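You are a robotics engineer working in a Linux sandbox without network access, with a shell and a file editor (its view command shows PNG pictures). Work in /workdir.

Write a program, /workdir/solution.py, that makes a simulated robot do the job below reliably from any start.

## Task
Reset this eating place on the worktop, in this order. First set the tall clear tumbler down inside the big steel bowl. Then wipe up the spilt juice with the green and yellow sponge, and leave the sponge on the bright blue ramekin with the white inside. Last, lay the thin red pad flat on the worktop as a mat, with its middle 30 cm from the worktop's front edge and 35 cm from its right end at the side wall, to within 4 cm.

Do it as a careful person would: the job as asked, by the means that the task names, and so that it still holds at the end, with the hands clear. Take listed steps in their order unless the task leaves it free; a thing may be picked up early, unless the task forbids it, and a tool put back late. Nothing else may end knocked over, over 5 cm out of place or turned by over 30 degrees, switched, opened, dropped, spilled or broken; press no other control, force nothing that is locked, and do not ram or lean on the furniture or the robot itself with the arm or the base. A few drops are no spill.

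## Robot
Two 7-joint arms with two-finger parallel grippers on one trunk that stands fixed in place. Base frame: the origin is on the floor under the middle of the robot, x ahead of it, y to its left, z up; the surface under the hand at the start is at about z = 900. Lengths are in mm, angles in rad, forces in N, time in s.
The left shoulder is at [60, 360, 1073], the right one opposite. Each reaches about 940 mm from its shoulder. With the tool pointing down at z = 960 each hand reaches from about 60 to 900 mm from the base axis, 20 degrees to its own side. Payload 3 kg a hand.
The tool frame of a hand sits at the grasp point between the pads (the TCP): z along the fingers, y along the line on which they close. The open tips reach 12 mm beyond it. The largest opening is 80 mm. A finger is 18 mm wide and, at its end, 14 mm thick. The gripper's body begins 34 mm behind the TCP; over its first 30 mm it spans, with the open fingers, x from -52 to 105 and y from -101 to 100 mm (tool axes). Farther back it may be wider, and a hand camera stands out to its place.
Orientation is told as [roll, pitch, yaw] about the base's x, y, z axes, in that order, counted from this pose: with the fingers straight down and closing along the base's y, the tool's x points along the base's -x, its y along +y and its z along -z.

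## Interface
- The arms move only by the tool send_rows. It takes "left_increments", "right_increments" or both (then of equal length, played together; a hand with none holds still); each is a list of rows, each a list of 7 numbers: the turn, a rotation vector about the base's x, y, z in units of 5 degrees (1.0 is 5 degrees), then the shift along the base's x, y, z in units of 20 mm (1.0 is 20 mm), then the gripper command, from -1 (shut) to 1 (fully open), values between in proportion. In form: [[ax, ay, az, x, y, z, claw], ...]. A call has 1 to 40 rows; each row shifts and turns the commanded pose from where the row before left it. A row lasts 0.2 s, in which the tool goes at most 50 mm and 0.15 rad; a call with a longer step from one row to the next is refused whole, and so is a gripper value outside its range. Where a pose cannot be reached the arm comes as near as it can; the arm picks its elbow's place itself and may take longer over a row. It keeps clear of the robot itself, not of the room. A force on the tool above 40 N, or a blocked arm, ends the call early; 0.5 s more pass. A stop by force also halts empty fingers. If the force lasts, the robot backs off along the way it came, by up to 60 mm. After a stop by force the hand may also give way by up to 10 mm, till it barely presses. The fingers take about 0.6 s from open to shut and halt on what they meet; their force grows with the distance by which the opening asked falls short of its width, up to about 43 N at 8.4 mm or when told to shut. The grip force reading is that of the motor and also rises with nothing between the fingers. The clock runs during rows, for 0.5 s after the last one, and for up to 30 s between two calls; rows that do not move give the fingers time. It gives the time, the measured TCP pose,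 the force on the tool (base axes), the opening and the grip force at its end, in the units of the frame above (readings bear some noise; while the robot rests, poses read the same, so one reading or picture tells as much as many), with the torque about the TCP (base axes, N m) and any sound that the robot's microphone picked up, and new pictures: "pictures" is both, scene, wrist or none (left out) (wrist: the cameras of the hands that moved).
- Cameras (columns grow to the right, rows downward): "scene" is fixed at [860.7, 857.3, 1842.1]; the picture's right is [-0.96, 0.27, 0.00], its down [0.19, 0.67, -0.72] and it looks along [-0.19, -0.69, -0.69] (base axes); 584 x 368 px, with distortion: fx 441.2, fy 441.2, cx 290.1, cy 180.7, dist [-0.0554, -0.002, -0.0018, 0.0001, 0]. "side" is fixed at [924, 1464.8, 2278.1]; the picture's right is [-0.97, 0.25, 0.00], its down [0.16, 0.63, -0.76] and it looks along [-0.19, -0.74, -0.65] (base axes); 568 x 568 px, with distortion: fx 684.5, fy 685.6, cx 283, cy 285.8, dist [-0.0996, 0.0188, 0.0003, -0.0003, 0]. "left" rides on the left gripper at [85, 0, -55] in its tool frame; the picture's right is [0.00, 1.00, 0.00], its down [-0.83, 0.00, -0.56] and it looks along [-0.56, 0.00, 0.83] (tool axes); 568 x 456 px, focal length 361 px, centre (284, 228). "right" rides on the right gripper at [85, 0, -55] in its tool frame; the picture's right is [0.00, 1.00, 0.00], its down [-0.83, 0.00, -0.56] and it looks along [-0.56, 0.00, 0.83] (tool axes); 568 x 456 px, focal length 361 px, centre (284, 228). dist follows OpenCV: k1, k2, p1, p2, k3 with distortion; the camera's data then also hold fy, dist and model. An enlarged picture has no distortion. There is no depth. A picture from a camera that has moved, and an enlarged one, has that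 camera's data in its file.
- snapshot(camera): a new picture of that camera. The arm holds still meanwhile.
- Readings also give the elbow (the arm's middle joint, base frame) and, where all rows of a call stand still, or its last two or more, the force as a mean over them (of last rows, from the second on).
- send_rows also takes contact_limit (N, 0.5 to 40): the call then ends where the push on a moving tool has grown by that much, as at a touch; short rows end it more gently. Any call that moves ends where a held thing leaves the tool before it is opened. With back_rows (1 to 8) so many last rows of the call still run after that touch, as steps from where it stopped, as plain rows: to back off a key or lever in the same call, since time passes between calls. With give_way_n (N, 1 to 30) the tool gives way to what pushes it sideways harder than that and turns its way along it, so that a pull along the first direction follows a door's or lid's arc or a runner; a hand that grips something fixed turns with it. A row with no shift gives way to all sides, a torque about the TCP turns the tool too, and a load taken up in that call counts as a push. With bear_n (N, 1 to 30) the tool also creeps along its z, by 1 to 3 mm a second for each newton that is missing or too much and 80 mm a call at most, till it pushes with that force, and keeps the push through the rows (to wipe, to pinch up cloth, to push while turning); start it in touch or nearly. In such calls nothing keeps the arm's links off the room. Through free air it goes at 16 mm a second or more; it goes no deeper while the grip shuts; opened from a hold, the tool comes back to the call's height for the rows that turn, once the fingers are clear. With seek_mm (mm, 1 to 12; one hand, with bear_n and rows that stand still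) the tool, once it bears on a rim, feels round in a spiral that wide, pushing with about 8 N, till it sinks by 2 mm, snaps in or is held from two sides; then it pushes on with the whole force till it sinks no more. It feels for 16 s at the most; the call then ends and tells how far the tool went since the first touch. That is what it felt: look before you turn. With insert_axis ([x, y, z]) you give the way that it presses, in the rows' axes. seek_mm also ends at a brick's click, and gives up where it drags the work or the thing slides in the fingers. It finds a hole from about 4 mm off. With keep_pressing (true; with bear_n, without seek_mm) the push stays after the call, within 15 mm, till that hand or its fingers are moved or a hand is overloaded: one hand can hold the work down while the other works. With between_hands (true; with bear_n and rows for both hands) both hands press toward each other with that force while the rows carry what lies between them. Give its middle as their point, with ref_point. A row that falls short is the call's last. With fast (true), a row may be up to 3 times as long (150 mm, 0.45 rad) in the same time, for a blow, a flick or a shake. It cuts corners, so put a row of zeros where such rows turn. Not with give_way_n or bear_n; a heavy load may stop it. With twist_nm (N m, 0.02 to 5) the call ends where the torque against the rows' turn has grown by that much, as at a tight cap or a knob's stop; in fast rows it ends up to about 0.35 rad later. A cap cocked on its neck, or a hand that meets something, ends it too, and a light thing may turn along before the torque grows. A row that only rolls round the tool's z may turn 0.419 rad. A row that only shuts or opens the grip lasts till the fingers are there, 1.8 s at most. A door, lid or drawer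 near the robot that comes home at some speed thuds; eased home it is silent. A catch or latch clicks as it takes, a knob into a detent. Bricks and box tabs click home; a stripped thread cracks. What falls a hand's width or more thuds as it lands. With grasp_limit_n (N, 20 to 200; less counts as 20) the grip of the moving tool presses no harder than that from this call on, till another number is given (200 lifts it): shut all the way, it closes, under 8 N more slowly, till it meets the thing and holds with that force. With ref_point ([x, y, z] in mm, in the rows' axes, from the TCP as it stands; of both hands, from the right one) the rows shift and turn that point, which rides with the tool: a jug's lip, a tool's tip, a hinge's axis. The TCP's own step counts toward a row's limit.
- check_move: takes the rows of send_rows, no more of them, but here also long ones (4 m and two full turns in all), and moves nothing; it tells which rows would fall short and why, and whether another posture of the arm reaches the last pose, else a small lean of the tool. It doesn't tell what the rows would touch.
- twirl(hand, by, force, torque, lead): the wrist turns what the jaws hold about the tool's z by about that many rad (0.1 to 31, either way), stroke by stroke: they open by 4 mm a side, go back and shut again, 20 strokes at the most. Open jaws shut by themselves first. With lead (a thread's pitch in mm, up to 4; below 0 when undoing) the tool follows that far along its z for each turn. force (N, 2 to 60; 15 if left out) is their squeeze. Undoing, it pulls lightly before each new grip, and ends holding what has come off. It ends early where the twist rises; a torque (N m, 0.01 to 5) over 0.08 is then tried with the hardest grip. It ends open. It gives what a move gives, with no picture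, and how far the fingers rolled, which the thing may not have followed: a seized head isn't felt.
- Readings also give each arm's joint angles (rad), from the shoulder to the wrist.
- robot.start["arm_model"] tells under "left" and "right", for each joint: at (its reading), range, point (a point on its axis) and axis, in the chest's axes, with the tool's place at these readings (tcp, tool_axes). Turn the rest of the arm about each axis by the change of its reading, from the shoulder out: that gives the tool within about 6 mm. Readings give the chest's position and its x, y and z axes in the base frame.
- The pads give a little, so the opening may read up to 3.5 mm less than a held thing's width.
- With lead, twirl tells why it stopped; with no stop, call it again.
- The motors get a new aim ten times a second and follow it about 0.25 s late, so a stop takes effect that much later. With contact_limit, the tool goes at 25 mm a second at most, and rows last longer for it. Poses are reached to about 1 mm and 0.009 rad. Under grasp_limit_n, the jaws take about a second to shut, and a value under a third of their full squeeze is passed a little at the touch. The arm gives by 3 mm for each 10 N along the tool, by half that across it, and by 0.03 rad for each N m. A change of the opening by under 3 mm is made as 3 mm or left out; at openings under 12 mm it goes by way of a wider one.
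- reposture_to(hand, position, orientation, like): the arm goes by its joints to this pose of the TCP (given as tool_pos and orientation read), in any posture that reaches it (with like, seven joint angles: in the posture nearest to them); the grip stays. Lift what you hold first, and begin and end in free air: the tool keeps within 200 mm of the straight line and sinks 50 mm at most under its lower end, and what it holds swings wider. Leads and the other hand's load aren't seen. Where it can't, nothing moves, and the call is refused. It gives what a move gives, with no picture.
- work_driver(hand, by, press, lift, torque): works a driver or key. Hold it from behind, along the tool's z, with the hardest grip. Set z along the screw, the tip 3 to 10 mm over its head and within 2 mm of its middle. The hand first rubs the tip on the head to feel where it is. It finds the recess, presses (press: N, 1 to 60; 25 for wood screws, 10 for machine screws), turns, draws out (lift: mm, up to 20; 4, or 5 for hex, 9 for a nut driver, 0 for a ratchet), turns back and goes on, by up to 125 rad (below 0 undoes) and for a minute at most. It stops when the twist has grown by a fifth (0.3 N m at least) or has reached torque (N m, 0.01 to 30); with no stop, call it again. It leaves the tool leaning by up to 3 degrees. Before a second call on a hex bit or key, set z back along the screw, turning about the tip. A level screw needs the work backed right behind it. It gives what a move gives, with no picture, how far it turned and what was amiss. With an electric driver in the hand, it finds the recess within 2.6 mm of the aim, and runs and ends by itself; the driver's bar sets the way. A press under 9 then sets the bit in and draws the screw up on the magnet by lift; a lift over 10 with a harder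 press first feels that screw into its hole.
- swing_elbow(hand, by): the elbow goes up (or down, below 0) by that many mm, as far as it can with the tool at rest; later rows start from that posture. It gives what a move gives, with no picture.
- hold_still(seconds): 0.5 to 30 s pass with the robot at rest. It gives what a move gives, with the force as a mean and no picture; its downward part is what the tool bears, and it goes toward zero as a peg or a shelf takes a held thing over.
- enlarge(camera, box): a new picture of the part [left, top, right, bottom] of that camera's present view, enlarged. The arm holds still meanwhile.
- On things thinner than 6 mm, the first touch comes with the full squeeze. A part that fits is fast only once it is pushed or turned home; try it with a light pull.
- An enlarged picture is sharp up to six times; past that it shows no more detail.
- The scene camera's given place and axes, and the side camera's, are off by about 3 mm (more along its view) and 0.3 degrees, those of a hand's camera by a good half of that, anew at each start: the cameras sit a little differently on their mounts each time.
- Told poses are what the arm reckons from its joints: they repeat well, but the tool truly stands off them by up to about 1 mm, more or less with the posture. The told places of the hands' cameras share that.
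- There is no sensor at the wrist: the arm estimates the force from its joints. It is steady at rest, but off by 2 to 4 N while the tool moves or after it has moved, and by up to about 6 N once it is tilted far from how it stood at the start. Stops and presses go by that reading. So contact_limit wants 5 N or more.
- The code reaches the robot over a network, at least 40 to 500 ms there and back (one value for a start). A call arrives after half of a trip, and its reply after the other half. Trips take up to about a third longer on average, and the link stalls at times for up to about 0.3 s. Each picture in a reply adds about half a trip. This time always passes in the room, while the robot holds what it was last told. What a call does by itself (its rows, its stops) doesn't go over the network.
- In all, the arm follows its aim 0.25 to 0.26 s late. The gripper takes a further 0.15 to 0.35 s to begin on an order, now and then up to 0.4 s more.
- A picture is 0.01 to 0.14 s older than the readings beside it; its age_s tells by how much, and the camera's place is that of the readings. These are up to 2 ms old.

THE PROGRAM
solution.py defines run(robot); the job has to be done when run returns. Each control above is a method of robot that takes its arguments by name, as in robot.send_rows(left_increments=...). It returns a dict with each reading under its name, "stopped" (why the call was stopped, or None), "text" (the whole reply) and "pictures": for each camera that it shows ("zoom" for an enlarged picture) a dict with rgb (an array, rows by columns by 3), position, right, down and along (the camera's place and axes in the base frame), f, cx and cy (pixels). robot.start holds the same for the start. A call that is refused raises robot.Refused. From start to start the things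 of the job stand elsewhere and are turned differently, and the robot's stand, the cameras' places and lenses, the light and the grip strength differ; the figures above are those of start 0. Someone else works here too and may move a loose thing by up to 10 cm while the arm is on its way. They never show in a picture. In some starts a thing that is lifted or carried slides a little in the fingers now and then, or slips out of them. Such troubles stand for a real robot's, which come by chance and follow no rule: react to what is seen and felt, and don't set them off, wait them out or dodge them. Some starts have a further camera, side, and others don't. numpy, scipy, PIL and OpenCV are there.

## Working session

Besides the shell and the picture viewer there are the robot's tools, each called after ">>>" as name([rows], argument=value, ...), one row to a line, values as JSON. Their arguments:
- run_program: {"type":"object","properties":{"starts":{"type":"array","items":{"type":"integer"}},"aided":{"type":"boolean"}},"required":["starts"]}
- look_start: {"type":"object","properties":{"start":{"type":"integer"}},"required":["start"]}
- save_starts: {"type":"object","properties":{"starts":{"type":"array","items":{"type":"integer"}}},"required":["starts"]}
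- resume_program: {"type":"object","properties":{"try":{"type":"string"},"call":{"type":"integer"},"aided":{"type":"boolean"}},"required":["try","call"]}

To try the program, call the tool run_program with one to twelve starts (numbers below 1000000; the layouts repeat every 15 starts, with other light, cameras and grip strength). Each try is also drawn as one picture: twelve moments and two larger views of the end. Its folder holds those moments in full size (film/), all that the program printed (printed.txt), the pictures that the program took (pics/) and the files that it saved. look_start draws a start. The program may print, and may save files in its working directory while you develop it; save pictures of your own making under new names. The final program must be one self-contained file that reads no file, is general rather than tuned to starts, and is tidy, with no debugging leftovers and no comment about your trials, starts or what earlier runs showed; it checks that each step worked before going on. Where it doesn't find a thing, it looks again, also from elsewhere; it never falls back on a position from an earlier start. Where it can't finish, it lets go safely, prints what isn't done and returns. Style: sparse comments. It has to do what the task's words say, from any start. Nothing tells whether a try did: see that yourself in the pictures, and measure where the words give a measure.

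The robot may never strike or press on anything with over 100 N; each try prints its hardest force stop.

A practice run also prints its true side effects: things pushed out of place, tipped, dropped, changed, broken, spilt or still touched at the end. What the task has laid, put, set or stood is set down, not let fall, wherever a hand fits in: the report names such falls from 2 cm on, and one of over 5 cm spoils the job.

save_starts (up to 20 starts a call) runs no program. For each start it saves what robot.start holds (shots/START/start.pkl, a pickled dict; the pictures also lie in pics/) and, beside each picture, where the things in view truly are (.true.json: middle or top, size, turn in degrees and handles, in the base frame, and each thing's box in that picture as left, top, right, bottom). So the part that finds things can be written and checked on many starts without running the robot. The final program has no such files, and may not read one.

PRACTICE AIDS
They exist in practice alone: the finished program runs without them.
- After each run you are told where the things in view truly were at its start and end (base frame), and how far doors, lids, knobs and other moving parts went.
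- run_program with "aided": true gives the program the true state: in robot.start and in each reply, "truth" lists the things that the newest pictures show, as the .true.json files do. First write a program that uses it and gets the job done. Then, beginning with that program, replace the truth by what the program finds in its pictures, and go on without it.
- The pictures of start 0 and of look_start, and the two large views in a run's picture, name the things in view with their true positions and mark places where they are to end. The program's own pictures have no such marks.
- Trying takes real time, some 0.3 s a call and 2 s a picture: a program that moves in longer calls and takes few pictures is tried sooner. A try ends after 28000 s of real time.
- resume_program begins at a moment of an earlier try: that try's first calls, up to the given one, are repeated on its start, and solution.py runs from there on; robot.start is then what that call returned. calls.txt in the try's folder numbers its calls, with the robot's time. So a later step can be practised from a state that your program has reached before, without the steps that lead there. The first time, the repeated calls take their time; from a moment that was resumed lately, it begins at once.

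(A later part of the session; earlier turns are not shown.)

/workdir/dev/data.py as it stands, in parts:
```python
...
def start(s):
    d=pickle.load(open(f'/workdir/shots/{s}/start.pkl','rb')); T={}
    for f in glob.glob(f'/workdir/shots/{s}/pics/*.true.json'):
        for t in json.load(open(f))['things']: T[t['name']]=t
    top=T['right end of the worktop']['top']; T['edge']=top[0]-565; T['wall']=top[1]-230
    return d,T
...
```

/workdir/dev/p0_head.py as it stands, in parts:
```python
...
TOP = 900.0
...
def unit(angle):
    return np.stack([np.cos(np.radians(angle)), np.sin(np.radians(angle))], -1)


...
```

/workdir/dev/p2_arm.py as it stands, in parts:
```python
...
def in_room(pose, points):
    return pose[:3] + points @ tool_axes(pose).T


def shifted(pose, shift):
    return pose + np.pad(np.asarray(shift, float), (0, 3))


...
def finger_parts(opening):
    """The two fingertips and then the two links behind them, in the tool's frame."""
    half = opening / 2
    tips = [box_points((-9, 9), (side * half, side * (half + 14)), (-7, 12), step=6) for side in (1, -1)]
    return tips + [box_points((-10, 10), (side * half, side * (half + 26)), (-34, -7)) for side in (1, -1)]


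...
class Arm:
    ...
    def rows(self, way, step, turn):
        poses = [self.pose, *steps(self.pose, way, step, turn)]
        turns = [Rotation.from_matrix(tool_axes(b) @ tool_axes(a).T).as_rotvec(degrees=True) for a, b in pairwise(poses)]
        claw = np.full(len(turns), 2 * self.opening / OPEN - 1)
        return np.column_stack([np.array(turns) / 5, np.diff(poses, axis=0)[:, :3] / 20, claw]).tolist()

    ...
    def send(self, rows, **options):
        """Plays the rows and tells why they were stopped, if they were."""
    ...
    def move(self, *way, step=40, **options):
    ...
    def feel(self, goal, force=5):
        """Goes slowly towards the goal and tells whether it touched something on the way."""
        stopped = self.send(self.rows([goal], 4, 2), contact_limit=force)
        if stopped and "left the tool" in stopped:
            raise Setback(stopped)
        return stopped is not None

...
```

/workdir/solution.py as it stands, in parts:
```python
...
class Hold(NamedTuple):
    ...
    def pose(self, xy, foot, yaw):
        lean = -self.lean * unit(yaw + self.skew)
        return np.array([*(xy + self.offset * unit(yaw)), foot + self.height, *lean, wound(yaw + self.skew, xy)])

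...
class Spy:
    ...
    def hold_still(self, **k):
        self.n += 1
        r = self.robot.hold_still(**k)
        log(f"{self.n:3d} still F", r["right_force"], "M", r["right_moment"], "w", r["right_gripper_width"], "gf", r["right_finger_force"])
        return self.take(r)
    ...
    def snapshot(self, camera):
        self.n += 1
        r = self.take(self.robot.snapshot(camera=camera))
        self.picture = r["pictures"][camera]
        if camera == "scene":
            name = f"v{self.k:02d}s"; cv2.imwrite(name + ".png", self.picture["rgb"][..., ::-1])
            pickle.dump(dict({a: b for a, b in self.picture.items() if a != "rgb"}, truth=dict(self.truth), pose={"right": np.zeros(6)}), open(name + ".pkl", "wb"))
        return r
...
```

```bash
cd /workdir; cut -c1-215 runs/014_start3/log.txt | sed -n '/== wipe/,$p' | grep -v picture | sed -n 18,62p; echo; cut -c1-215 runs/014_start6/log.txt | sed -n '/== lay/,$p' | grep -v picture | head -40
```

```text
      truth moved sponge [459.0, -49.0, 921.0] -> [459.0, -48.0, 948.0] tilt None
 49 still F [1.6, 0.4, -1.7] M [0.16, 0.0, -0.24] w 40.2 gf 7.4
 50 t=81.1 r rows 14 {} [566.1, -135.6, 1191.2] [  -0.   10. -158.] F [0.9, -0.4, -1.4] w 40.2 gf 7.5 el [93.0, -336.9, 1397.0]  
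      truth moved sponge [459.0, -49.0, 948.0] -> [563.0, -136.0, 1187.0] tilt None
 51 t=82.6 r rows 4 {} [620.7, -177.6, 1213.2] [   0.   -0. -158.] F [0.1, 0.3, -1.4] w 40.2 gf 6.9 el [167.0, -328.0, 1380.0]  
      truth moved sponge [563.0, -136.0, 1187.0] -> [617.0, -178.0, 1210.0] tilt None
      look () pad[2.5 2.6] 0.5s
      juice 1590 [ 624.5 -179.8]
 53 check 14 every row is in reach
      choose 24 (np.float64(8.1), array([ 667.4, -222.5,  923. ,   28.2,   10.3,  200. ]), 38, None, 'gap', np.float64(29.2)) 0.1s
 54 t=87.0 r rows 14 {} [655.3, -133.2, 983.4] [   0.   30. -160.] F [0.6, 0.6, -1.9] w 40.2 gf 7.3 el [203.9, -317.0, 1363.2]  
      truth moved sponge [617.0, -178.0, 1210.0] -> [652.0, -132.0, 979.0] tilt None
 55 t=88.0 r rows 2 {} [654.4, -134.4, 945.1] [   0.   30. -160.] F [-0.4, 1.0, -1.5] w 40.2 gf 7.8 el [225.1, -310.0, 1351.1]  
      truth moved sponge [652.0, -132.0, 979.0] -> [651.0, -133.0, 940.0] tilt None
 56 t=90.3 r rows 8 {'contact_limit': 5} [655.1, -135.2, 924.1] [   0.   30. -160.] F [-0.3, -0.6, -0.1] w 40.2 gf 7.4 el [236.8, -305.0, 1342.1] stopped in row 8 (right hand): the force on the tool changed by as mu
      truth moved sponge [651.0, -133.0, 940.0] -> [652.0, -134.0, 922.0] tilt None
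 57 t=93.1 r rows 35 {'bear_n': 6, 'insert_axis': [0, 0, -1]} [581.0, -162.9, 917.1] [   0.   31. -160.] F [-1.3, 1.5, 1.5] w 40.0 gf 7.5 el [197.1, -315.1, 1366.0] stopped in row 11 (right hand): the force on the t
      truth moved sponge [652.0, -134.0, 922.0] -> [578.0, -160.0, 920.0] tilt None
!! stopped in row 11 (right hand): the force on the tool passed its limit at 40 N (the readings are from after the stop); the commanded pose is now the measured one
 58 still F [-1.3, 1.5, 1.6] M [-0.08, -0.2, -0.1] w 40.0 gf 6.9
 59 t=97.2 r rows 12 {} [581.1, -163.6, 1143.0] [  -0.   30. -160.] F [-0.5, 0.8, -2.9] w 40.2 gf 7.4 el [54.9, -338.9, 1399.1]  
      truth moved sponge [578.0, -160.0, 920.0] -> [579.0, -163.0, 1139.0] tilt None
== wipe up the juice
 60 t=99.7 r rows 9 {} [619.9, -176.9, 1214.4] [   0.    0. -160.] F [-1.0, 0.1, -1.5] w 40.2 gf 8.0 el [166.1, -331.1, 1380.0]  
      truth moved sponge [579.0, -163.0, 1139.0] -> [617.0, -177.0, 1211.0] tilt None
      look () pad[2.7 2.6] 0.8s
      juice 920 [ 630.6 -192.2]
 62 check 17 every row is in reach
      choose 24 (np.float64(10.5), array([ 583.4, -210.9,  923. ,   29.9,    2.6,  185. ]), 38, None, 'gap', np.float64(32.2)) 0.1s
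 63 t=104.3 r rows 14 {} [648.2, -127.4, 1064.4] [   0.   30. -175.] F [-0.3, -0.4, 0.8] w 40.2 gf 7.4 el [161.9, -326.9, 1381.0]  
      truth moved sponge [617.0, -176.0, 1211.0] -> [646.0, -125.0, 1060.0] tilt None
 64 t=105.6 r rows 3 {} [647.8, -127.0, 982.8] [  -0.   30. -175.] F [-0.3, -1.1, -0.5] w 40.2 gf 7.7 el [203.9, -322.9, 1363.0]  
      truth moved sponge [646.0, -125.0, 1060.0] -> [646.0, -125.0, 978.0] tilt None
 65 t=106.6 r rows 2 {} [647.8, -127.1, 945.4] [   0.   30. -175.] F [1.1, 0.6, -0.6] w 40.2 gf 7.0 el [224.9, -316.1, 1350.8]  
      truth moved sponge [646.0, -125.0, 978.0] -> [645.0, -125.0, 941.0] tilt None
 66 t=108.9 r rows 8 {'contact_limit': 5} [647.6, -126.9, 922.7] [   0.   30. -175.] F [0.2, 1.2, 0.1] w 40.2 gf 7.6 el [238.1, -312.0, 1343.0] stopped in row 8 (right hand): the force on the tool changed by as much
      truth moved sponge [645.0, -125.0, 941.0] -> [645.0, -125.0, 921.0] tilt None
 67 t=111.5 r rows 36 {'bear_n': 6, 'insert_axis': [0, 0, -1]} [606.5, -139.0, 916.8] [   0.   30. -175.] F [1.8, 0.6, 0.9] w 40.0 gf 7.0 el [215.8, -313.9, 1356.1] stopped in row 10 (right hand): the force on the t
      truth moved sponge [645.0, -125.0, 921.0] -> [603.0, -136.0, 920.0] tilt None
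!! stopped in row 10 (right hand): the force on the tool passed its limit at 40 N (the readings are from after the stop); the commanded pose is now the measured one
 68 still F [1.8, 0.6, 0.8] M [0.16, 0.1, -0.1] w 40.0 gf 6.6
 69 t=115.7 r rows 12 {} [606.6, -139.2, 1143.8] [  -0.   30. -175.] F [2.3, -1.4, -0.9] w 40.2 gf 7.5 el [91.9, -336.0, 1396.9]  
      truth moved sponge [603.0, -136.0, 920.0] -> [605.0, -138.0, 1139.0] tilt None
== wipe up the juice
 70 t=117.7 r rows 7 {} [619.9, -177.8, 1213.1] [   0.    0. -175.] F [0.6, -1.5, -1.0] w 40.2 gf 7.5 el [164.2, -329.0, 1381.0]  

== lay the pad in its place
 75 t=137.8 r rows 13 {} [512.2, -452.0, 1189.1] [ 0.  0. 70.] F [-0.7, -0.8, -0.1] w 72.5 gf 0.0 el [37.0, -381.0, 1398.0]  
      look ('pad',) ramekin[ 6.5 -4.5] pad[ 4.3 -0.5] sponge[ 4.5 -0.1] 0.6s
 77 check 8 every row is in reach
      choose 3312 (np.float64(0.2), array([ 701.9, -248. ,  921. ,    0. ,    0. ,   58.1]), 20.0, (np.float64(0.0), np.float64(21.0), 0, 240), 'gap', np.float64(46.2)) 0.0s
 78 t=141.6 r rows 6 {} [523.2, -428.6, 1077.1] [-0.  0. 58.] F [-1.6, 0.7, 0.5] w 72.5 gf 0.0 el [62.0, -376.0, 1399.1]  
      look ('pad',) ramekin[ 1.3 -4.1] pad[ 3.6 -1.1] 0.6s
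 80 t=144.3 r rows 5 {} [539.4, -400.7, 971.1] [ 0.  0. 58.] F [-1.2, 0.0, 1.0] w 19.5 gf 0.0 el [123.8, -369.1, 1393.1]  
 81 t=145.5 r rows 2 {} [539.9, -402.0, 942.1] [ 0. -0. 58.] F [-0.6, 0.6, 0.5] w 19.5 gf 0.0 el [141.8, -367.0, 1389.1]  
 82 t=147.9 r rows 7 {'contact_limit': 5} [540.3, -401.0, 920.4] [-0.  0. 58.] F [0.7, 0.1, 0.1] w 19.5 gf 0.0 el [157.0, -365.0, 1384.9] stopped in row 7 (right hand): the force on the tool changed by as much as wa
 83 t=149.2 r rows 23 {'bear_n': 6, 'insert_axis': [0, 0, -1]} [546.3, -394.1, 919.7] [ 0.  0. 58.] F [-0.6, -1.2, 0.2] w 19.5 gf 0.0 el [162.2, -364.0, 1382.8] stopped in row 3 (right hand): the force on the tool p
      truth moved scouring pad [536.0, -400.0, 904.0] -> [540.0, -397.0, 904.0] tilt 0
!! stopped in row 3 (right hand): the force on the tool passed its limit at 40 N (the readings are from after the stop); the commanded pose is now the measured one
 84 still F [-0.1, -0.9, 0.1] M [0.07, -0.25, -0.03] w 19.5 gf 0.1
 85 t=152.1 r rows 1 {} [546.8, -394.0, 919.8] [ 0.  0. 58.] F [-1.2, -0.8, 1.2] w 80.0 gf 0.1 el [163.2, -364.1, 1383.0]  
      truth moved scouring pad [540.0, -397.0, 904.0] -> [531.0, -389.0, 904.0] tilt 0
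 86 t=155.2 r rows 12 {} [546.8, -394.5, 1145.4] [-0.  0. 58.] F [0.4, 0.4, -0.1] w 80.0 gf 0.1 el [68.9, -372.0, 1398.9]  
== lay the pad in its place
 87 t=157.2 r rows 5 {} [505.0, -456.0, 1188.9] [-0.  0. 58.] F [-0.5, 0.9, -0.3] w 80.0 gf 0.0 el [30.0, -379.0, 1397.9]  
      look ('pad',) ramekin[ 7.  -5.1] pad[ 3.8 -0.7] 0.7s
 89 check 8 every row is in reach
      choose 3312 (np.float64(0.0), array([ 701.9, -248. ,  921. ,    0. ,    0. ,   58.3]), 20.0, (np.float64(0.0), np.float64(21.0), 0, 240), 'gap', np.float64(46.3)) 0.0s
 90 t=160.9 r rows 6 {} [517.4, -418.5, 1076.1] [-0.  0. 58.] F [0.1, 1.8, 1.2] w 80.0 gf 0.1 el [55.9, -375.0, 1399.1]  
      look ('pad',) ramekin[ -5.7 -15. ] pad[ 3.1 -0.8] 0.5s
 92 t=163.6 r rows 5 {} [534.3, -390.9, 971.3] [ 0.  0. 58.] F [-0.9, 0.6, -0.2] w 20.3 gf 0.1 el [120.1, -368.1, 1394.1]  
 93 t=164.8 r rows 2 {} [534.4, -391.0, 943.0] [ 0. -0. 58.] F [-0.2, 1.8, 0.6] w 20.3 gf 0.1 el [135.9, -366.0, 1389.9]  
 94 t=167.3 r rows 8 {'contact_limit': 5} [534.0, -391.0, 920.8] [ 0. -0. 58.] F [-0.2, -0.3, 1.0] w 20.3 gf 0.1 el [151.1, -363.9, 1385.9] stopped in row 8 (right hand): the force on the tool changed by as much as 
 95 t=168.9 r rows 22 {'bear_n': 6, 'insert_axis': [0, 0, -1]} [558.1, -371.3, 920.2] [ 0. -0. 58.] F [-0.8, 0.2, 1.4] w 20.3 gf 0.0 el [169.9, -359.1, 1380.8] stopped in row 5 (right hand): the force on the tool pa
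      truth moved scouring pad [531.0, -390.0, 904.0] -> [547.0, -378.0, 904.0] tilt 0
!! stopped in row 5 (right hand): the force on the tool passed its limit at 40 N (the readings are from after the stop); the commanded pose is now the measured one
 96 still F [-0.4, 0.1, 1.3] M [-0.05, -0.12, -0.05] w 20.3 gf 0.0
 97 t=171.8 r rows 1 {} [557.9, -371.4, 920.2] [ 0. -0. 58.] F [-1.1, 0.3, 2.1] w 80.0 gf 0.1 el [169.9, -359.1, 1380.8]  
      truth moved scouring pad [547.0, -378.0, 904.0] -> [541.0, -375.0, 904.0] tilt 0
 98 t=175.0 r rows 12 {} [557.0, -371.6, 1144.1] [ 0. -0. 58.] F [-0.2, -0.3, 0.6] w 80.0 gf 0.0 el [79.0, -368.9, 1399.1]  
== lay the pad in its place
 99 t=177.4 r rows 7 {} [500.4, -445.3, 1189.0] [ 0. -0. 58.] F [0.6, -0.3, -0.2] w 80.0 gf 0.1 el [24.2, -378.9, 1397.1]  
      look ('pad',) ramekin[ 6.7 -5.7] pad[ 4.4 -1.3] 0.8s
101 check 8 every row is in reach
      choose 3312 (np.float64(0.0), array([ 701.9, -248. ,  921. ,    0. ,    0. ,   58.4]), 20.0, (np.float64(0.0), np.float64(21.0), 0, 240), 'gap', np.float64(46.3)) 0.0s
102 t=181.3 r rows 6 {} [528.0, -404.3, 1077.0] [ 0.  0. 58.] F [-1.5, -0.1, 0.4] w 80.0 gf 0.1 el [66.0, -373.0, 1399.0]  
```

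```bash
cd /workdir; grep -h -B2 "bear_n" runs/01[24]_start*/log.txt | grep -v "truth\|^--\|choose\|swing" | grep -B1 bear_n | grep -v "^--" | sed -e "s/'insert_axis': \[0, 0, -1\]//; s/stopped in row/STOP/; s/(right hand): the force on the tool//" | cut -c1-180
```

```text
 57 t=96.6 r rows 7 {'contact_limit': 5} [732.9, -199.7, 921.8] [  0. -15. 135.] F [-1.4, 0.5, -0.1] w 40.5 gf 7.3 el [318.9, -311.2, 1266.0] STOP 7  changed by as much as was aske
 58 t=102.7 r rows 27 {'bear_n': 6, } [631.6, -181.8, 917.4] [ -0. -15. 135.] F [0.4, -2.3, 6.4] w 40.5 gf 7.1 el [255.1, -316.0, 1331.8]  
 56 t=90.1 r rows 7 {'contact_limit': 5} [665.7, -166.4, 922.9] [ -0.  30. 160.] F [0.1, 0.1, 0.8] w 39.3 gf 7.7 el [236.8, -303.9, 1342.2] STOP 7  changed by as much as was asked;
 57 t=96.1 r rows 27 {'bear_n': 6, } [554.9, -178.9, 917.5] [  0.  30. 160.] F [5.7, -3.1, 6.0] w 39.4 gf 8.0 el [172.0, -319.8, 1377.1]  
 67 t=132.2 r rows 8 {'contact_limit': 5} [569.6, -158.3, 923.9] [ -0.  15. -80.] F [-0.1, -1.4, 2.2] w 39.3 gf 7.7 el [198.9, -321.1, 1366.0] STOP 8  changed by as much as was ask
 68 t=138.6 r rows 28 {'bear_n': 6, } [669.0, -203.3, 920.0] [ -0.  15. -80.] F [-3.2, 2.7, 5.7] w 39.5 gf 8.5 el [262.0, -326.1, 1327.0]  
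 56 t=116.8 r rows 8 {'contact_limit': 5} [775.5, -190.9, 922.7] [  0.   0. 135.] F [0.7, -0.7, 3.0] w 40.2 gf 7.6 el [323.0, -280.0, 1249.8] STOP 8  changed by as much as was aske
 57 t=123.2 r rows 27 {'bear_n': 6, } [671.2, -168.4, 918.6] [  0.   0. 135.] F [2.3, -3.7, 5.4] w 40.2 gf 7.7 el [259.1, -286.0, 1320.8]  
 70 t=111.1 r rows 8 {'contact_limit': 5} [655.9, -134.5, 922.9] [  -0.   30. -160.] F [1.2, -0.2, 1.0] w 40.2 gf 8.5 el [239.0, -306.9, 1341.0] STOP 8  changed by as much as was a
 71 t=118.8 r rows 35 {'bear_n': 6, } [665.3, -222.2, 916.5] [  -0.   30. -160.] F [-3.8, 0.3, 4.8] w 40.2 gf 8.1 el [245.9, -370.0, 1341.0]  
 54 t=93.9 r rows 8 {'contact_limit': 5} [644.3, -179.8, 920.7] [  -1.   15. -165.] F [-0.8, -0.2, 3.8] w 40.3 gf 6.8 el [231.1, -330.1, 1350.0] STOP 8  changed by as much as was a
 55 t=101.7 r rows 35 {'bear_n': 6, } [679.3, -259.4, 916.8] [   0.   15. -165.] F [-4.6, -2.5, 5.3] w 40.3 gf 7.7 el [247.1, -357.0, 1341.0]  
 56 t=95.8 r rows 7 {'contact_limit': 5} [732.9, -197.6, 922.9] [ -0. -15. 135.] F [-0.3, 0.9, 0.3] w 40.8 gf 7.4 el [319.0, -309.0, 1266.1] STOP 7  changed by as much as was asked
 57 t=101.9 r rows 27 {'bear_n': 6, } [630.4, -178.9, 917.3] [ -0. -15. 135.] F [-0.3, -2.4, 5.9] w 40.8 gf 7.2 el [254.0, -313.9, 1330.9]  
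 86 t=147.5 r rows 7 {'contact_limit': 5} [554.7, -437.0, 923.1] [ 0. 20. 58.] F [-1.1, 1.2, -1.0] w 19.8 gf 0.0 el [193.2, -352.1, 1370.9] STOP 7  changed by as much as was asked;
 87 t=153.5 r rows 32 {'bear_n': 6, } [708.5, -248.0, 914.5] [ 0. 20. 57.] F [-3.0, -0.2, -1.2] w 19.8 gf 0.0 el [305.0, -277.9, 1273.0] STOP 27  passed its limit at 40 N (the read
 98 t=172.1 r rows 7 {'contact_limit': 5} [636.1, -343.7, 919.8] [ 0. -0. 58.] F [-0.9, -0.1, 1.2] w 20.0 gf 0.0 el [226.8, -332.1, 1352.0] STOP 7  changed by as much as was asked;
 99 t=174.3 r rows 20 {'bear_n': 6, } [670.3, -299.1, 919.2] [ 0.  0. 58.] F [-2.1, 0.9, 1.5] w 20.0 gf 0.0 el [249.9, -314.9, 1335.0] STOP 8  passed its limit at 40 N (the reading
110 t=192.5 r rows 8 {'contact_limit': 5} [665.2, -309.7, 920.8] [ 0.  0. 58.] F [-0.9, 1.0, 1.2] w 20.0 gf 0.0 el [245.9, -319.0, 1337.9] STOP 8  changed by as much as was asked; 
111 t=193.9 r rows 15 {'bear_n': 6, } [679.4, -292.0, 920.1] [-0.  0. 58.] F [-1.2, 0.9, -0.7] w 20.0 gf 0.1 el [255.9, -313.0, 1329.8] STOP 4  passed its limit at 40 N (the readin
122 t=212.6 r rows 8 {'contact_limit': 5} [673.7, -295.7, 919.9] [ 0.  0. 58.] F [-1.0, 0.6, -0.9] w 19.5 gf 0.0 el [252.0, -316.1, 1332.9] STOP 8  changed by as much as was asked;
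123 t=214.0 r rows 14 {'bear_n': 6, } [683.5, -282.9, 919.8] [ 0.  0. 58.] F [-2.3, 1.2, 1.0] w 19.5 gf 0.1 el [259.2, -311.1, 1327.0] STOP 4  passed its limit at 40 N (the reading
134 t=232.3 r rows 8 {'contact_limit': 5} [678.1, -282.2, 920.7] [-0. -0. 58.] F [0.5, -0.3, -3.1] w 20.2 gf 0.1 el [254.1, -312.0, 1330.9] STOP 8  changed by as much as was asked;
135 t=235.4 r rows 12 {'bear_n': 6, } [752.1, -192.4, 917.7] [ 0.  0. 58.] F [-1.5, -1.3, 5.4] w 20.2 gf 0.0 el [307.8, -279.1, 1270.1]  
144 t=248.6 r rows 7 {'contact_limit': 5} [735.5, -218.5, 920.3] [ 0.  0. 59.] F [-1.6, 0.6, 0.5] w 20.5 gf 0.0 el [295.0, -291.0, 1288.9] STOP 7  changed by as much as was asked; 
145 t=250.1 r rows 4 {'bear_n': 6, } [751.3, -193.0, 918.1] [ 0.  0. 59.] F [-1.5, -0.4, 6.0] w 20.5 gf 0.1 el [308.0, -281.0, 1270.9]  
 57 t=116.8 r rows 8 {'contact_limit': 5} [752.2, -237.8, 921.3] [ -0. -15.  75.] F [0.6, -0.3, 2.0] w 37.2 gf 8.2 el [302.0, -340.2, 1290.9] STOP 8  changed by as much as was aske
 58 t=124.3 r rows 33 {'bear_n': 6, } [677.0, -199.9, 916.8] [ -0. -15.  75.] F [2.2, 4.2, 4.7] w 37.2 gf 8.1 el [260.0, -333.1, 1330.1]  
 86 t=178.2 r rows 8 {'contact_limit': 5} [640.4, -409.4, 920.1] [ -0.   0. -43.] F [0.4, 0.3, 0.6] w 20.1 gf 0.0 el [232.0, -374.9, 1351.1] STOP 8  changed by as much as was asked
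 87 t=184.6 r rows 27 {'bear_n': 6, } [796.4, -192.8, 917.8] [ -1.   0. -43.] F [-1.4, -2.7, 6.6] w 20.5 gf 1.0 el [342.9, -301.1, 1224.9]  
 96 t=202.2 r rows 7 {'contact_limit': 5} [764.0, -244.3, 921.0] [  0.  -0. -44.] F [-1.5, 1.1, 0.6] w 20.5 gf 0.1 el [316.0, -320.1, 1271.9] STOP 7  changed by as much as was aske
 97 t=204.4 r rows 6 {'bear_n': 6, } [799.1, -196.6, 918.8] [ -0.   0. -44.] F [-0.9, -0.9, 4.7] w 20.1 gf 0.1 el [343.0, -300.1, 1224.1]  
106 t=222.4 r rows 8 {'contact_limit': 5} [786.6, -216.9, 920.8] [ -0.  -0. -44.] F [1.1, 0.2, -0.3] w 20.1 gf 0.1 el [333.1, -307.0, 1245.1] STOP 8  changed by as much as was aske
107 t=224.0 r rows 3 {'bear_n': 6, } [798.5, -197.5, 918.8] [  0.  -0. -43.] F [-0.4, -0.7, 5.8] w 20.1 gf 0.0 el [342.0, -299.1, 1226.1]  
 57 t=96.4 r rows 8 {'contact_limit': 5} [626.6, -230.2, 921.8] [  0. -15.  45.] F [1.6, 1.6, 1.0] w 40.6 gf 7.6 el [208.9, -319.1, 1360.8] STOP 8  changed by as much as was asked;
 58 t=102.6 r rows 28 {'bear_n': 6, } [574.4, -178.3, 917.1] [ -0. -15.  45.] F [3.1, 3.1, 5.5] w 40.6 gf 7.3 el [183.0, -313.0, 1371.7]  
 88 t=146.2 r rows 7 {'contact_limit': 5} [510.0, -354.4, 920.3] [0. 0. 3.] F [-0.1, 0.4, -0.6] w 20.3 gf 0.0 el [132.0, -361.3, 1392.0] STOP 7  changed by as much as was asked; th
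 89 t=147.4 r rows 25 {'bear_n': 6, } [520.2, -345.8, 919.8] [0. 0. 3.] F [1.0, -1.9, 2.2] w 20.3 gf 0.1 el [141.0, -358.0, 1388.9] STOP 3  passed its limit at 40 N (the readings a
100 t=163.8 r rows 7 {'contact_limit': 5} [517.4, -356.7, 918.5] [0. 0. 3.] F [-0.6, -1.1, 1.6] w 19.9 gf 0.0 el [138.9, -360.0, 1390.0] STOP 7  changed by as much as was asked; th
101 t=167.1 r rows 25 {'bear_n': 6, } [606.2, -279.3, 919.0] [0. 0. 4.] F [0.5, 0.4, 2.0] w 19.9 gf 0.1 el [208.0, -331.0, 1362.0] STOP 14  passed its limit at 40 N (the readings a
112 t=185.4 r rows 8 {'contact_limit': 5} [596.6, -302.7, 920.0] [0. 0. 3.] F [-0.3, 1.6, 0.0] w 19.9 gf 0.0 el [200.0, -339.1, 1367.0] STOP 8  changed by as much as was asked; the
113 t=186.9 r rows 16 {'bear_n': 6, } [617.9, -279.8, 918.9] [0. 0. 4.] F [0.9, 0.3, 2.0] w 19.9 gf 0.0 el [217.0, -331.0, 1358.0] STOP 5  passed its limit at 40 N (the readings ar
124 t=204.6 r rows 8 {'contact_limit': 5} [612.2, -288.2, 920.5] [-0.  0.  4.] F [2.2, -0.7, 0.5] w 19.6 gf 0.0 el [211.9, -336.2, 1361.0] STOP 8  changed by as much as was asked; 
125 t=207.3 r rows 13 {'bear_n': 6, } [677.0, -220.4, 918.6] [-0.  0.  4.] F [0.6, 0.2, 2.7] w 19.6 gf 0.1 el [261.0, -311.1, 1326.1] STOP 11  passed its limit at 40 N (the reading
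136 t=225.3 r rows 8 {'contact_limit': 5} [661.4, -253.8, 920.5] [-0. -0.  4.] F [2.1, 1.1, -0.2] w 19.6 gf 0.1 el [247.1, -323.9, 1338.1] STOP 8  changed by as much as was asked; 
137 t=227.5 r rows 8 {'bear_n': 6, } [702.3, -194.3, 917.6] [0. 0. 4.] F [-0.7, 1.7, 7.0] w 19.9 gf 0.0 el [280.9, -302.0, 1307.0]  
146 t=241.2 r rows 8 {'contact_limit': 5} [693.4, -216.1, 920.6] [0. 0. 4.] F [1.2, 0.0, -0.6] w 19.6 gf 0.0 el [272.0, -311.2, 1317.1] STOP 8  changed by as much as was asked; the
147 t=242.5 r rows 3 {'bear_n': 6, } [701.3, -196.4, 917.6] [ 0. -0.  5.] F [0.5, -0.3, 4.5] w 19.6 gf 0.1 el [280.1, -304.0, 1308.1]  
 60 t=102.4 r rows 7 {'contact_limit': 5} [725.8, -230.4, 923.7] [ -0. -15.  45.] F [-0.4, 0.8, 2.1] w 40.3 gf 7.8 el [278.0, -346.0, 1316.0] STOP 7  changed by as much as was aske
 61 t=109.0 r rows 30 {'bear_n': 6, } [673.5, -174.7, 920.0] [  0. -15.  45.] F [1.9, 3.6, 5.7] w 40.3 gf 7.9 el [251.9, -330.0, 1335.1]  
 88 t=150.2 r rows 7 {'contact_limit': 5} [817.1, -326.4, 920.8] [ 0. -0. 42.] F [0.7, 0.9, 1.2] w 20.0 gf 0.1 el [350.0, -359.9, 1223.9] STOP 7  changed by as much as was asked; t
 89 t=153.6 r rows 14 {'bear_n': 6, } [802.8, -191.2, 918.7] [-0.  0. 43.] F [-0.9, -2.9, 6.0] w 20.0 gf 0.5 el [347.9, -308.0, 1218.0]  
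 98 t=169.2 r rows 8 {'contact_limit': 5} [815.9, -226.8, 921.3] [ 0. -0. 43.] F [-0.4, -0.8, 0.5] w 20.0 gf 0.1 el [352.9, -321.2, 1212.0] STOP 8  changed by as much as was asked;
 99 t=170.7 r rows 4 {'bear_n': 6, } [803.7, -191.8, 918.6] [-0.  0. 43.] F [0.4, -0.9, 4.5] w 19.5 gf 0.1 el [348.0, -307.9, 1217.9]  
108 t=186.3 r rows 8 {'contact_limit': 5} [810.5, -203.6, 919.8] [ 0.  0. 43.] F [-0.2, -0.2, 1.9] w 19.5 gf 0.0 el [351.9, -312.2, 1211.0] STOP 8  changed by as much as was asked;
109 t=187.4 r rows 2 {'bear_n': 6, } [803.1, -192.8, 919.3] [ 0. -0. 43.] F [0.4, -1.7, 2.8] w 19.5 gf 0.1 el [348.0, -309.1, 1218.0]  
 56 t=100.1 r rows 8 {'contact_limit': 5} [674.5, -221.0, 922.5] [  0.   0. 150.] F [0.5, 1.1, 1.1] w 39.7 gf 6.7 el [262.9, -334.0, 1326.9] STOP 8  changed by as much as was asked
 57 t=106.3 r rows 27 {'bear_n': 6, } [564.8, -233.9, 917.7] [ -0.   0. 150.] F [5.4, -2.1, 5.9] w 40.0 gf 7.7 el [186.9, -339.0, 1373.2]  
 91 t=164.7 r rows 7 {'contact_limit': 5} [467.2, -476.1, 919.4] [  0.  -0. -49.] F [0.3, 0.3, 1.7] w 20.5 gf 0.1 el [108.0, -373.0, 1396.0] STOP 7  changed by as much as was asked
 92 t=168.9 r rows 33 {'bear_n': 6, } [578.4, -369.9, 919.4] [ -0.  -0. -49.] F [-0.7, 1.3, 1.4] w 20.5 gf 0.2 el [186.2, -367.9, 1374.0] STOP 17  passed its limit at 40 N (the rea
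103 t=188.0 r rows 8 {'contact_limit': 5} [544.9, -414.0, 920.8] [  0.   0. -50.] F [0.1, 2.1, 0.0] w 19.7 gf 0.1 el [161.1, -373.2, 1382.9] STOP 8  changed by as much as was asked
104 t=193.6 r rows 24 {'bear_n': 6, } [702.9, -248.5, 918.2] [ -0.  -0. -50.] F [-2.4, -1.2, 6.6] w 20.0 gf 0.2 el [280.0, -337.0, 1313.0]  
113 t=208.1 r rows 7 {'contact_limit': 5} [668.7, -296.7, 920.5] [  0.  -0. -50.] F [-0.3, 2.2, 1.9] w 19.7 gf 0.0 el [251.0, -348.1, 1337.0] STOP 7  changed by as much as was aske
114 t=210.2 r rows 7 {'bear_n': 6, } [705.5, -248.2, 918.9] [ -0.   0. -50.] F [-1.3, -1.6, 5.3] w 19.4 gf 0.0 el [281.2, -333.0, 1312.0]  
123 t=225.1 r rows 8 {'contact_limit': 5} [695.7, -264.2, 920.0] [ -0.   0. -49.] F [0.0, 0.5, 2.1] w 20.0 gf 0.1 el [272.0, -336.1, 1320.0] STOP 8  changed by as much as was asked
124 t=226.3 r rows 2 {'bear_n': 6, } [704.2, -248.5, 919.7] [  0.   0. -50.] F [0.5, -0.8, 1.3] w 20.0 gf 0.0 el [279.1, -330.0, 1314.2]  
 56 t=90.3 r rows 8 {'contact_limit': 5} [655.1, -135.2, 924.1] [   0.   30. -160.] F [-0.3, -0.6, -0.1] w 40.2 gf 7.4 el [236.8, -305.0, 1342.1] STOP 8  changed by as much as was 
 57 t=93.1 r rows 35 {'bear_n': 6, } [581.0, -162.9, 917.1] [   0.   31. -160.] F [-1.3, 1.5, 1.5] w 40.0 gf 7.5 el [197.1, -315.1, 1366.0] STOP 11  passed its limit at 40 N (the r
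 66 t=108.9 r rows 8 {'contact_limit': 5} [647.6, -126.9, 922.7] [   0.   30. -175.] F [0.2, 1.2, 0.1] w 40.2 gf 7.6 el [238.1, -312.0, 1343.0] STOP 8  changed by as much as was as
 67 t=111.5 r rows 36 {'bear_n': 6, } [606.5, -139.0, 916.8] [   0.   30. -175.] F [1.8, 0.6, 0.9] w 40.0 gf 7.0 el [215.8, -313.9, 1356.1] STOP 10  passed its limit at 40 N (the r
 75 t=125.2 r rows 8 {'contact_limit': 5} [675.0, -183.7, 923.4] [  -0.   30. -175.] F [-0.5, 0.0, 0.0] w 40.2 gf 7.3 el [242.0, -315.0, 1339.8] STOP 8  changed by as much as was a
 76 t=127.7 r rows 22 {'bear_n': 6, } [591.2, -185.7, 915.8] [   0.   30. -175.] F [1.0, 1.2, 3.1] w 40.0 gf 6.3 el [197.1, -310.9, 1365.0] STOP 10  passed its limit at 40 N (the r
 84 t=140.9 r rows 7 {'contact_limit': 5} [686.8, -178.9, 918.2] [   0.   30. -175.] F [0.6, 0.4, 2.4] w 40.2 gf 7.2 el [242.9, -283.1, 1332.0]  
 85 t=143.6 r rows 21 {'bear_n': 6, } [612.6, -189.1, 915.9] [   0.   31. -175.] F [-1.0, -0.2, 1.1] w 40.0 gf 7.1 el [198.7, -283.0, 1357.9] STOP 11  passed its limit at 40 N (the
 93 t=158.0 r rows 8 {'contact_limit': 5} [660.8, -224.7, 918.5] [  -0.   30. -175.] F [-0.3, 0.6, 1.6] w 40.2 gf 6.9 el [224.1, -288.0, 1346.0]  
 94 t=159.7 r rows 5 {'bear_n': 6, } [604.0, -209.7, 915.5] [  -0.   30. -175.] F [4.4, -1.2, 4.4] w 40.2 gf 7.2 el [190.2, -279.9, 1362.1]  
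 47 t=81.1 r rows 7 {'contact_limit': 5} [535.6, 6.3, 944.5] [  0.  35. -58.] F [-3.7, 0.8, 2.9] w 19.7 gf 0.2 el [225.1, -276.1, 1342.0] STOP 7  changed by as much as was asked; t
 48 t=83.9 r rows 11 {'bear_n': 6, } [485.8, -79.4, 941.0] [  0.  35. -58.] F [-0.3, 3.9, 5.5] w 19.7 gf 0.0 el [176.0, -311.0, 1374.1]  
 70 t=117.1 r rows 7 {'contact_limit': 5} [574.9, -161.7, 922.2] [  0.  -0. -60.] F [-1.4, 0.8, 1.3] w 39.5 gf 7.5 el [200.0, -310.0, 1364.0] STOP 7  changed by as much as was aske
 71 t=123.3 r rows 28 {'bear_n': 6, } [671.2, -203.5, 917.0] [  0.   0. -60.] F [-2.0, 4.5, 6.8] w 39.6 gf 7.5 el [260.2, -310.9, 1326.0]  
 98 t=163.4 r rows 8 {'contact_limit': 5} [483.6, -248.3, 920.3] [ -0.  -0. -27.] F [-1.3, 0.0, -1.1] w 20.1 gf 0.0 el [118.8, -343.0, 1394.1] STOP 8  changed by as much as was ask
 99 t=167.1 r rows 23 {'bear_n': 6, } [613.8, -217.2, 918.3] [  0.   0. -27.] F [-1.6, 0.8, 2.1] w 20.1 gf 0.1 el [221.1, -323.1, 1355.0] STOP 16  passed its limit at 40 N (the rea
110 t=185.6 r rows 8 {'contact_limit': 5} [645.2, -165.5, 919.2] [ -0.   0. -29.] F [-0.5, 0.0, 0.1] w 20.1 gf 0.2 el [250.0, -310.0, 1333.9] STOP 8  changed by as much as was aske
111 t=187.6 r rows 7 {'bear_n': 6, } [700.8, -195.6, 917.5] [  0.   0. -30.] F [-1.3, 2.5, 5.3] w 20.2 gf 0.2 el [282.0, -315.1, 1308.0]  
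 57 t=99.2 r rows 8 {'contact_limit': 5} [725.9, -172.9, 923.3] [  0. -15. 140.] F [2.0, -0.9, 4.1] w 40.0 gf 7.4 el [320.1, -306.1, 1264.0] STOP 8  changed by as much as was asked
 58 t=105.3 r rows 27 {'bear_n': 6, } [615.3, -185.5, 918.6] [  0. -15. 140.] F [3.0, -3.2, 7.1] w 40.3 gf 7.4 el [246.9, -322.0, 1338.0]  
 93 t=162.6 r rows 8 {'contact_limit': 5} [548.0, -360.3, 920.9] [ 0. -0. -7.] F [1.5, -0.7, 1.0] w 20.2 gf 0.1 el [161.1, -353.9, 1383.0] STOP 8  changed by as much as was asked; 
 94 t=165.3 r rows 27 {'bear_n': 6, } [615.2, -306.7, 919.5] [-0.  0. -7.] F [2.2, -0.4, 1.5] w 20.2 gf 0.1 el [213.1, -328.1, 1360.1] STOP 11  passed its limit at 40 N (the readin
105 t=183.6 r rows 8 {'contact_limit': 5} [595.1, -338.0, 920.7] [-0. -0. -7.] F [1.1, -0.7, 1.7] w 19.8 gf 0.2 el [197.1, -342.0, 1369.0] STOP 8  changed by as much as was asked; 
106 t=187.3 r rows 22 {'bear_n': 6, } [690.9, -253.0, 919.6] [-0.  0. -7.] F [0.2, 0.0, 0.3] w 19.8 gf 0.0 el [264.8, -307.0, 1321.1] STOP 15  passed its limit at 40 N (the reading
117 t=206.8 r rows 7 {'contact_limit': 5} [660.8, -307.5, 920.1] [ 0.  0. -6.] F [1.4, 0.4, 1.7] w 19.8 gf 0.0 el [244.0, -323.8, 1340.9] STOP 7  changed by as much as was asked; t
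118 t=210.5 r rows 15 {'bear_n': 6, } [753.2, -194.9, 918.0] [ 0.  0. -6.] F [1.3, -3.3, 4.0] w 19.8 gf 0.0 el [309.2, -282.1, 1269.0]  
127 t=225.4 r rows 8 {'contact_limit': 5} [733.4, -231.5, 920.6] [ 0. -0. -6.] F [1.8, 0.3, 1.9] w 19.4 gf 0.2 el [294.0, -299.0, 1293.0] STOP 8  changed by as much as was asked; t
128 t=227.2 r rows 5 {'bear_n': 6, } [752.7, -196.4, 917.7] [ 0.  0. -6.] F [0.8, -1.8, 4.2] w 19.4 gf 0.1 el [309.1, -286.1, 1271.0]  
137 t=242.4 r rows 8 {'contact_limit': 5} [748.2, -211.7, 920.3] [-0.  0. -6.] F [2.1, 0.2, 1.4] w 19.8 gf 0.1 el [306.1, -293.8, 1277.8] STOP 8  changed by as much as was asked; t
138 t=243.6 r rows 2 {'bear_n': 6, } [753.0, -196.0, 918.3] [ 0.  0. -6.] F [-0.7, -1.7, 4.5] w 19.8 gf 0.0 el [310.0, -289.1, 1271.0]  
 54 t=97.9 r rows 7 {'contact_limit': 5} [655.8, -284.3, 922.2] [-0. -0. 75.] F [-1.4, 0.3, 1.3] w 40.6 gf 7.6 el [240.0, -322.0, 1343.0] STOP 7  changed by as much as was asked; t
 55 t=105.3 r rows 33 {'bear_n': 6, } [581.4, -245.9, 918.4] [ 0. -0. 75.] F [-0.3, 4.5, 5.5] w 40.6 gf 7.4 el [194.1, -324.9, 1368.9]  
 82 t=147.9 r rows 7 {'contact_limit': 5} [540.3, -401.0, 920.4] [-0.  0. 58.] F [0.7, 0.1, 0.1] w 19.5 gf 0.0 el [157.0, -365.0, 1384.9] STOP 7  changed by as much as was asked; t
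 83 t=149.2 r rows 23 {'bear_n': 6, } [546.3, -394.1, 919.7] [ 0.  0. 58.] F [-0.6, -1.2, 0.2] w 19.5 gf 0.0 el [162.2, -364.0, 1382.8] STOP 3  passed its limit at 40 N (the readin
 94 t=167.3 r rows 8 {'contact_limit': 5} [534.0, -391.0, 920.8] [ 0. -0. 58.] F [-0.2, -0.3, 1.0] w 20.3 gf 0.1 el [151.1, -363.9, 1385.9] STOP 8  changed by as much as was asked;
 95 t=168.9 r rows 22 {'bear_n': 6, } [558.1, -371.3, 920.2] [ 0. -0. 58.] F [-0.8, 0.2, 1.4] w 20.3 gf 0.0 el [169.9, -359.1, 1380.8] STOP 5  passed its limit at 40 N (the reading
106 t=187.9 r rows 8 {'contact_limit': 5} [544.6, -375.1, 920.7] [ 0. -0. 59.] F [-1.0, -0.1, -0.2] w 19.9 gf 0.1 el [159.1, -361.0, 1384.1] STOP 8  changed by as much as was asked
107 t=189.6 r rows 21 {'bear_n': 6, } [567.8, -356.4, 920.1] [ 0.  0. 59.] F [-1.3, -0.5, 1.2] w 19.9 gf 0.0 el [176.9, -355.0, 1377.9] STOP 5  passed its limit at 40 N (the readin
118 t=208.2 r rows 8 {'contact_limit': 5} [556.9, -363.9, 920.4] [ 0. -0. 58.] F [0.4, 0.6, 0.6] w 19.5 gf 0.1 el [168.9, -357.9, 1380.8] STOP 8  changed by as much as was asked; t
119 t=210.0 r rows 19 {'bear_n': 6, } [582.5, -341.7, 919.9] [ 0. -0. 58.] F [-2.6, 0.5, 0.5] w 19.5 gf 0.1 el [188.8, -351.0, 1373.0] STOP 5  passed its limit at 40 N (the reading
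130 t=228.6 r rows 7 {'contact_limit': 5} [576.2, -348.7, 920.5] [ 0. -0. 59.] F [-0.4, 0.6, 0.2] w 20.3 gf 0.1 el [184.0, -353.0, 1375.0] STOP 7  changed by as much as was asked; 
131 t=232.8 r rows 17 {'bear_n': 6, } [701.3, -246.6, 917.9] [ 0.  0. 59.] F [-2.7, -2.1, 6.5] w 19.9 gf 0.0 el [276.1, -317.9, 1315.0]  
140 t=247.1 r rows 7 {'contact_limit': 5} [679.0, -268.3, 920.3] [ 0.  0. 58.] F [-0.1, 0.5, 0.1] w 20.3 gf 0.1 el [259.1, -328.9, 1329.8] STOP 7  changed by as much as was asked; 
141 t=248.4 r rows 3 {'bear_n': 6, } [700.5, -248.6, 918.2] [ 0.  0. 58.] F [-1.6, -2.0, 6.0] w 20.3 gf 0.1 el [276.1, -321.9, 1315.1]  
 56 t=103.0 r rows 8 {'contact_limit': 5} [714.9, -226.1, 922.2] [ -0. -15.  90.] F [-1.4, 0.1, 2.6] w 39.4 gf 8.0 el [286.1, -343.0, 1308.0] STOP 8  changed by as much as was aske
 57 t=110.8 r rows 35 {'bear_n': 6, } [633.2, -209.4, 917.8] [ -0. -15.  90.] F [-0.7, 3.2, 6.4] w 39.4 gf 7.7 el [236.1, -341.8, 1346.9]  
108 t=200.3 r rows 7 {'contact_limit': 5} [520.3, -262.9, 920.2] [ -0.   0. 126.] F [-1.6, -0.2, 0.9] w 20.1 gf 0.0 el [147.0, -344.0, 1387.0] STOP 7  changed by as much as was ask
109 t=205.9 r rows 25 {'bear_n': 6, } [727.2, -200.2, 919.1] [  0.  -0. 126.] F [-0.5, -1.0, 2.7] w 20.1 gf 0.4 el [303.9, -335.8, 1289.0] STOP 24  passed its limit at 40 N (the re
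120 t=226.7 r rows 8 {'contact_limit': 5} [669.6, -231.2, 920.6] [  0.   0. 127.] F [-1.0, 0.2, 0.0] w 19.4 gf 0.1 el [260.9, -347.0, 1329.9] STOP 8  changed by as much as was aske
121 t=229.3 r rows 9 {'bear_n': 6, } [749.0, -193.7, 918.3] [  0.  -0. 127.] F [-1.2, -0.3, 3.9] w 19.7 gf 0.7 el [318.1, -331.1, 1271.1]  
130 t=244.6 r rows 7 {'contact_limit': 5} [727.6, -207.0, 920.4] [  0.   0. 126.] F [-0.4, 0.6, 0.9] w 20.1 gf 0.1 el [302.9, -339.1, 1290.1] STOP 7  changed by as much as was aske
131 t=246.0 r rows 3 {'bear_n': 6, } [750.0, -194.1, 918.4] [  0.   0. 126.] F [-1.3, -0.1, 3.3] w 19.7 gf 0.0 el [319.1, -332.2, 1270.0]  
```

```bash
cd /workdir; cut -c1-200 runs/014_start3/log.txt | sed -n '/== wipe/,$p' | grep -v picture | sed -n 1,19p; cat > dev/e7.py <<'EOF'


def run(robot):
    np.set_printoptions(suppress=True, precision=1, linewidth=220)
    robot.start["pictures"] = robot.snapshot(camera="right")["pictures"]
    arm = Arm(robot, "right")
    def pad():
        r = robot.snapshot(camera="right")
        t = [t for t in r["truth"] if t["name"] == "scouring pad"]
        return (np.array(t[0]["centre"]), t[0]["yaw"]) if t else None
    ends = [np.array([680., -270]), np.array([520., -420])]
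    for opening, lean, force, step, deeper in ((20, 0, 6, 5, 0), (20, 0, 3, 10, 0), (20, 0, 3, 5, 0), (20, 0, 0, 10, 1.5), (20, 0, 0, 5, 1.5), (50, 0, 6, 10, 0), (20, 30, 6, 10, 0), (20, 0, 0, 10, 3)):
      for end in ends:
        c, y0 = pad(); yaw = 45; shift = end - c[:2]
        arm.opening = opening
        p = np.array([c[0], c[1], 0, *(-lean * unit(yaw)), yaw])
        p[2] = TOP + 9 - in_room(p, np.concatenate(finger_parts(opening)))[:, 2].min()
        arm.move(shifted(p, [0, 0, 100]), shifted(p, [0, 0, 12]))
        arm.feel(shifted(p, [0, 0, -4]))
        z = arm.pose[2] - p[2]
        a = shifted(arm.pose, [0, 0, -deeper])
        s = arm.send(arm.rows([a, shifted(a, [*shift, 0])], step, 5), **(dict(bear_n=force, insert_axis=[0, 0, -1]) if force else {}))
        r = robot.hold_still(seconds=0.5); went = arm.pose[:2] - p[:2]
        arm.move(shifted(arm.pose, [0, 0, 30]), shifted(arm.pose, [0, 0, 170]))
        c2, y2 = pad()
        print(opening, lean, "N", force, "step", step, "deeper", deeper, "touch", round(z, 1), "F", r["right_force"], "went", went, "moved", (c2 - c)[:2], y2 - y0, (s or "")[:17])
EOF
cat dev/p0_head.py dev/p1_see.py dev/p2_arm.py dev/e7.py > solution.py
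```

```text
== wipe up the juice
 36 t=60.5 r rows 9 {} [500.5, 0.6, 1189.4] [   0.    0. -130.] F [-1.0, 0.6, 0.3] w 79.7 gf 0.0 el [131.1, -306.9, 1387.0]  
      look ('sponge',) sponge[2.1 0.9] 0.7s
 38 check 8 every row is in reach
      choose 120 (np.float64(16.0), array([463.1, -48.1, 923. ,  27.7,  11.4, 202.4]), 80.0, (0, np.float64(23.0), 30, 20), 'gap', np.float64(28.4)) 0.1s
 39 check 8 every row is in reach
      choose 120 (np.float64(16.0), array([463.1, -48.1, 923. ,  27.7,  11.4, 202.4]), 80.0, (0, np.float64(23.0), 30, 20), 'gap', np.float64(28.4)) 0.1s
 40 t=65.4 r rows 14 {} [462.5, -47.0, 1039.2] [   0.   30. -158.] F [0.3, 1.2, -0.9] w 79.7 gf 0.1 el [25.2, -301.1, 1392.0]  
 41 t=66.7 swing right el [41.9, -323.0, 1396.9] 
 42 t=67.7 r rows 1 {} [463.3, -48.1, 1002.5] [  -0.   30. -158.] F [0.6, 0.2, -1.0] w 79.7 gf 0.0 el [69.1, -314.0, 1396.0]  
      look ('sponge',) sponge[ 2.5 -0.7] 0.6s
 44 t=69.9 r rows 3 {} [463.5, -49.6, 945.5] [   0.   30. -158.] F [-0.4, 0.7, -1.0] w 79.7 gf 0.1 el [137.1, -319.9, 1387.9]  
 45 t=71.7 r rows 6 {'contact_limit': 5} [462.6, -49.5, 923.3] [   0.   30. -158.] F [0.4, -0.6, 1.2] w 79.9 gf 0.5 el [168.2, -330.2, 1380.1]  
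      truth moved sponge [461.0, -49.0, 916.0] -> [461.0, -51.0, 919.0] tilt None
 46 t=74.0 r rows 1 {} [462.8, -49.1, 923.0] [   0.   30. -158.] F [2.4, -0.9, 0.8] w 40.5 gf 7.3 el [168.2, -330.2, 1380.1] stopped in row 1 (right hand): the held thing left the tool; the commanded 
 47 still F [1.1, -0.5, 0.1] M [0.04, -0.18, 0.0] w 40.2 gf 7.9
 48 t=76.5 r rows 4 {} [462.5, -48.9, 952.4] [   0.   30. -158.] F [1.7, 0.4, -1.7] w 40.2 gf 7.8 el [125.3, -314.9, 1390.0]  
      truth moved sponge [459.0, -49.0, 921.0] -> [459.0, -48.0, 948.0] tilt None
 49 still F [1.6, 0.4, -1.7] M [0.16, 0.0, -0.24] w 40.2 gf 7.4
```

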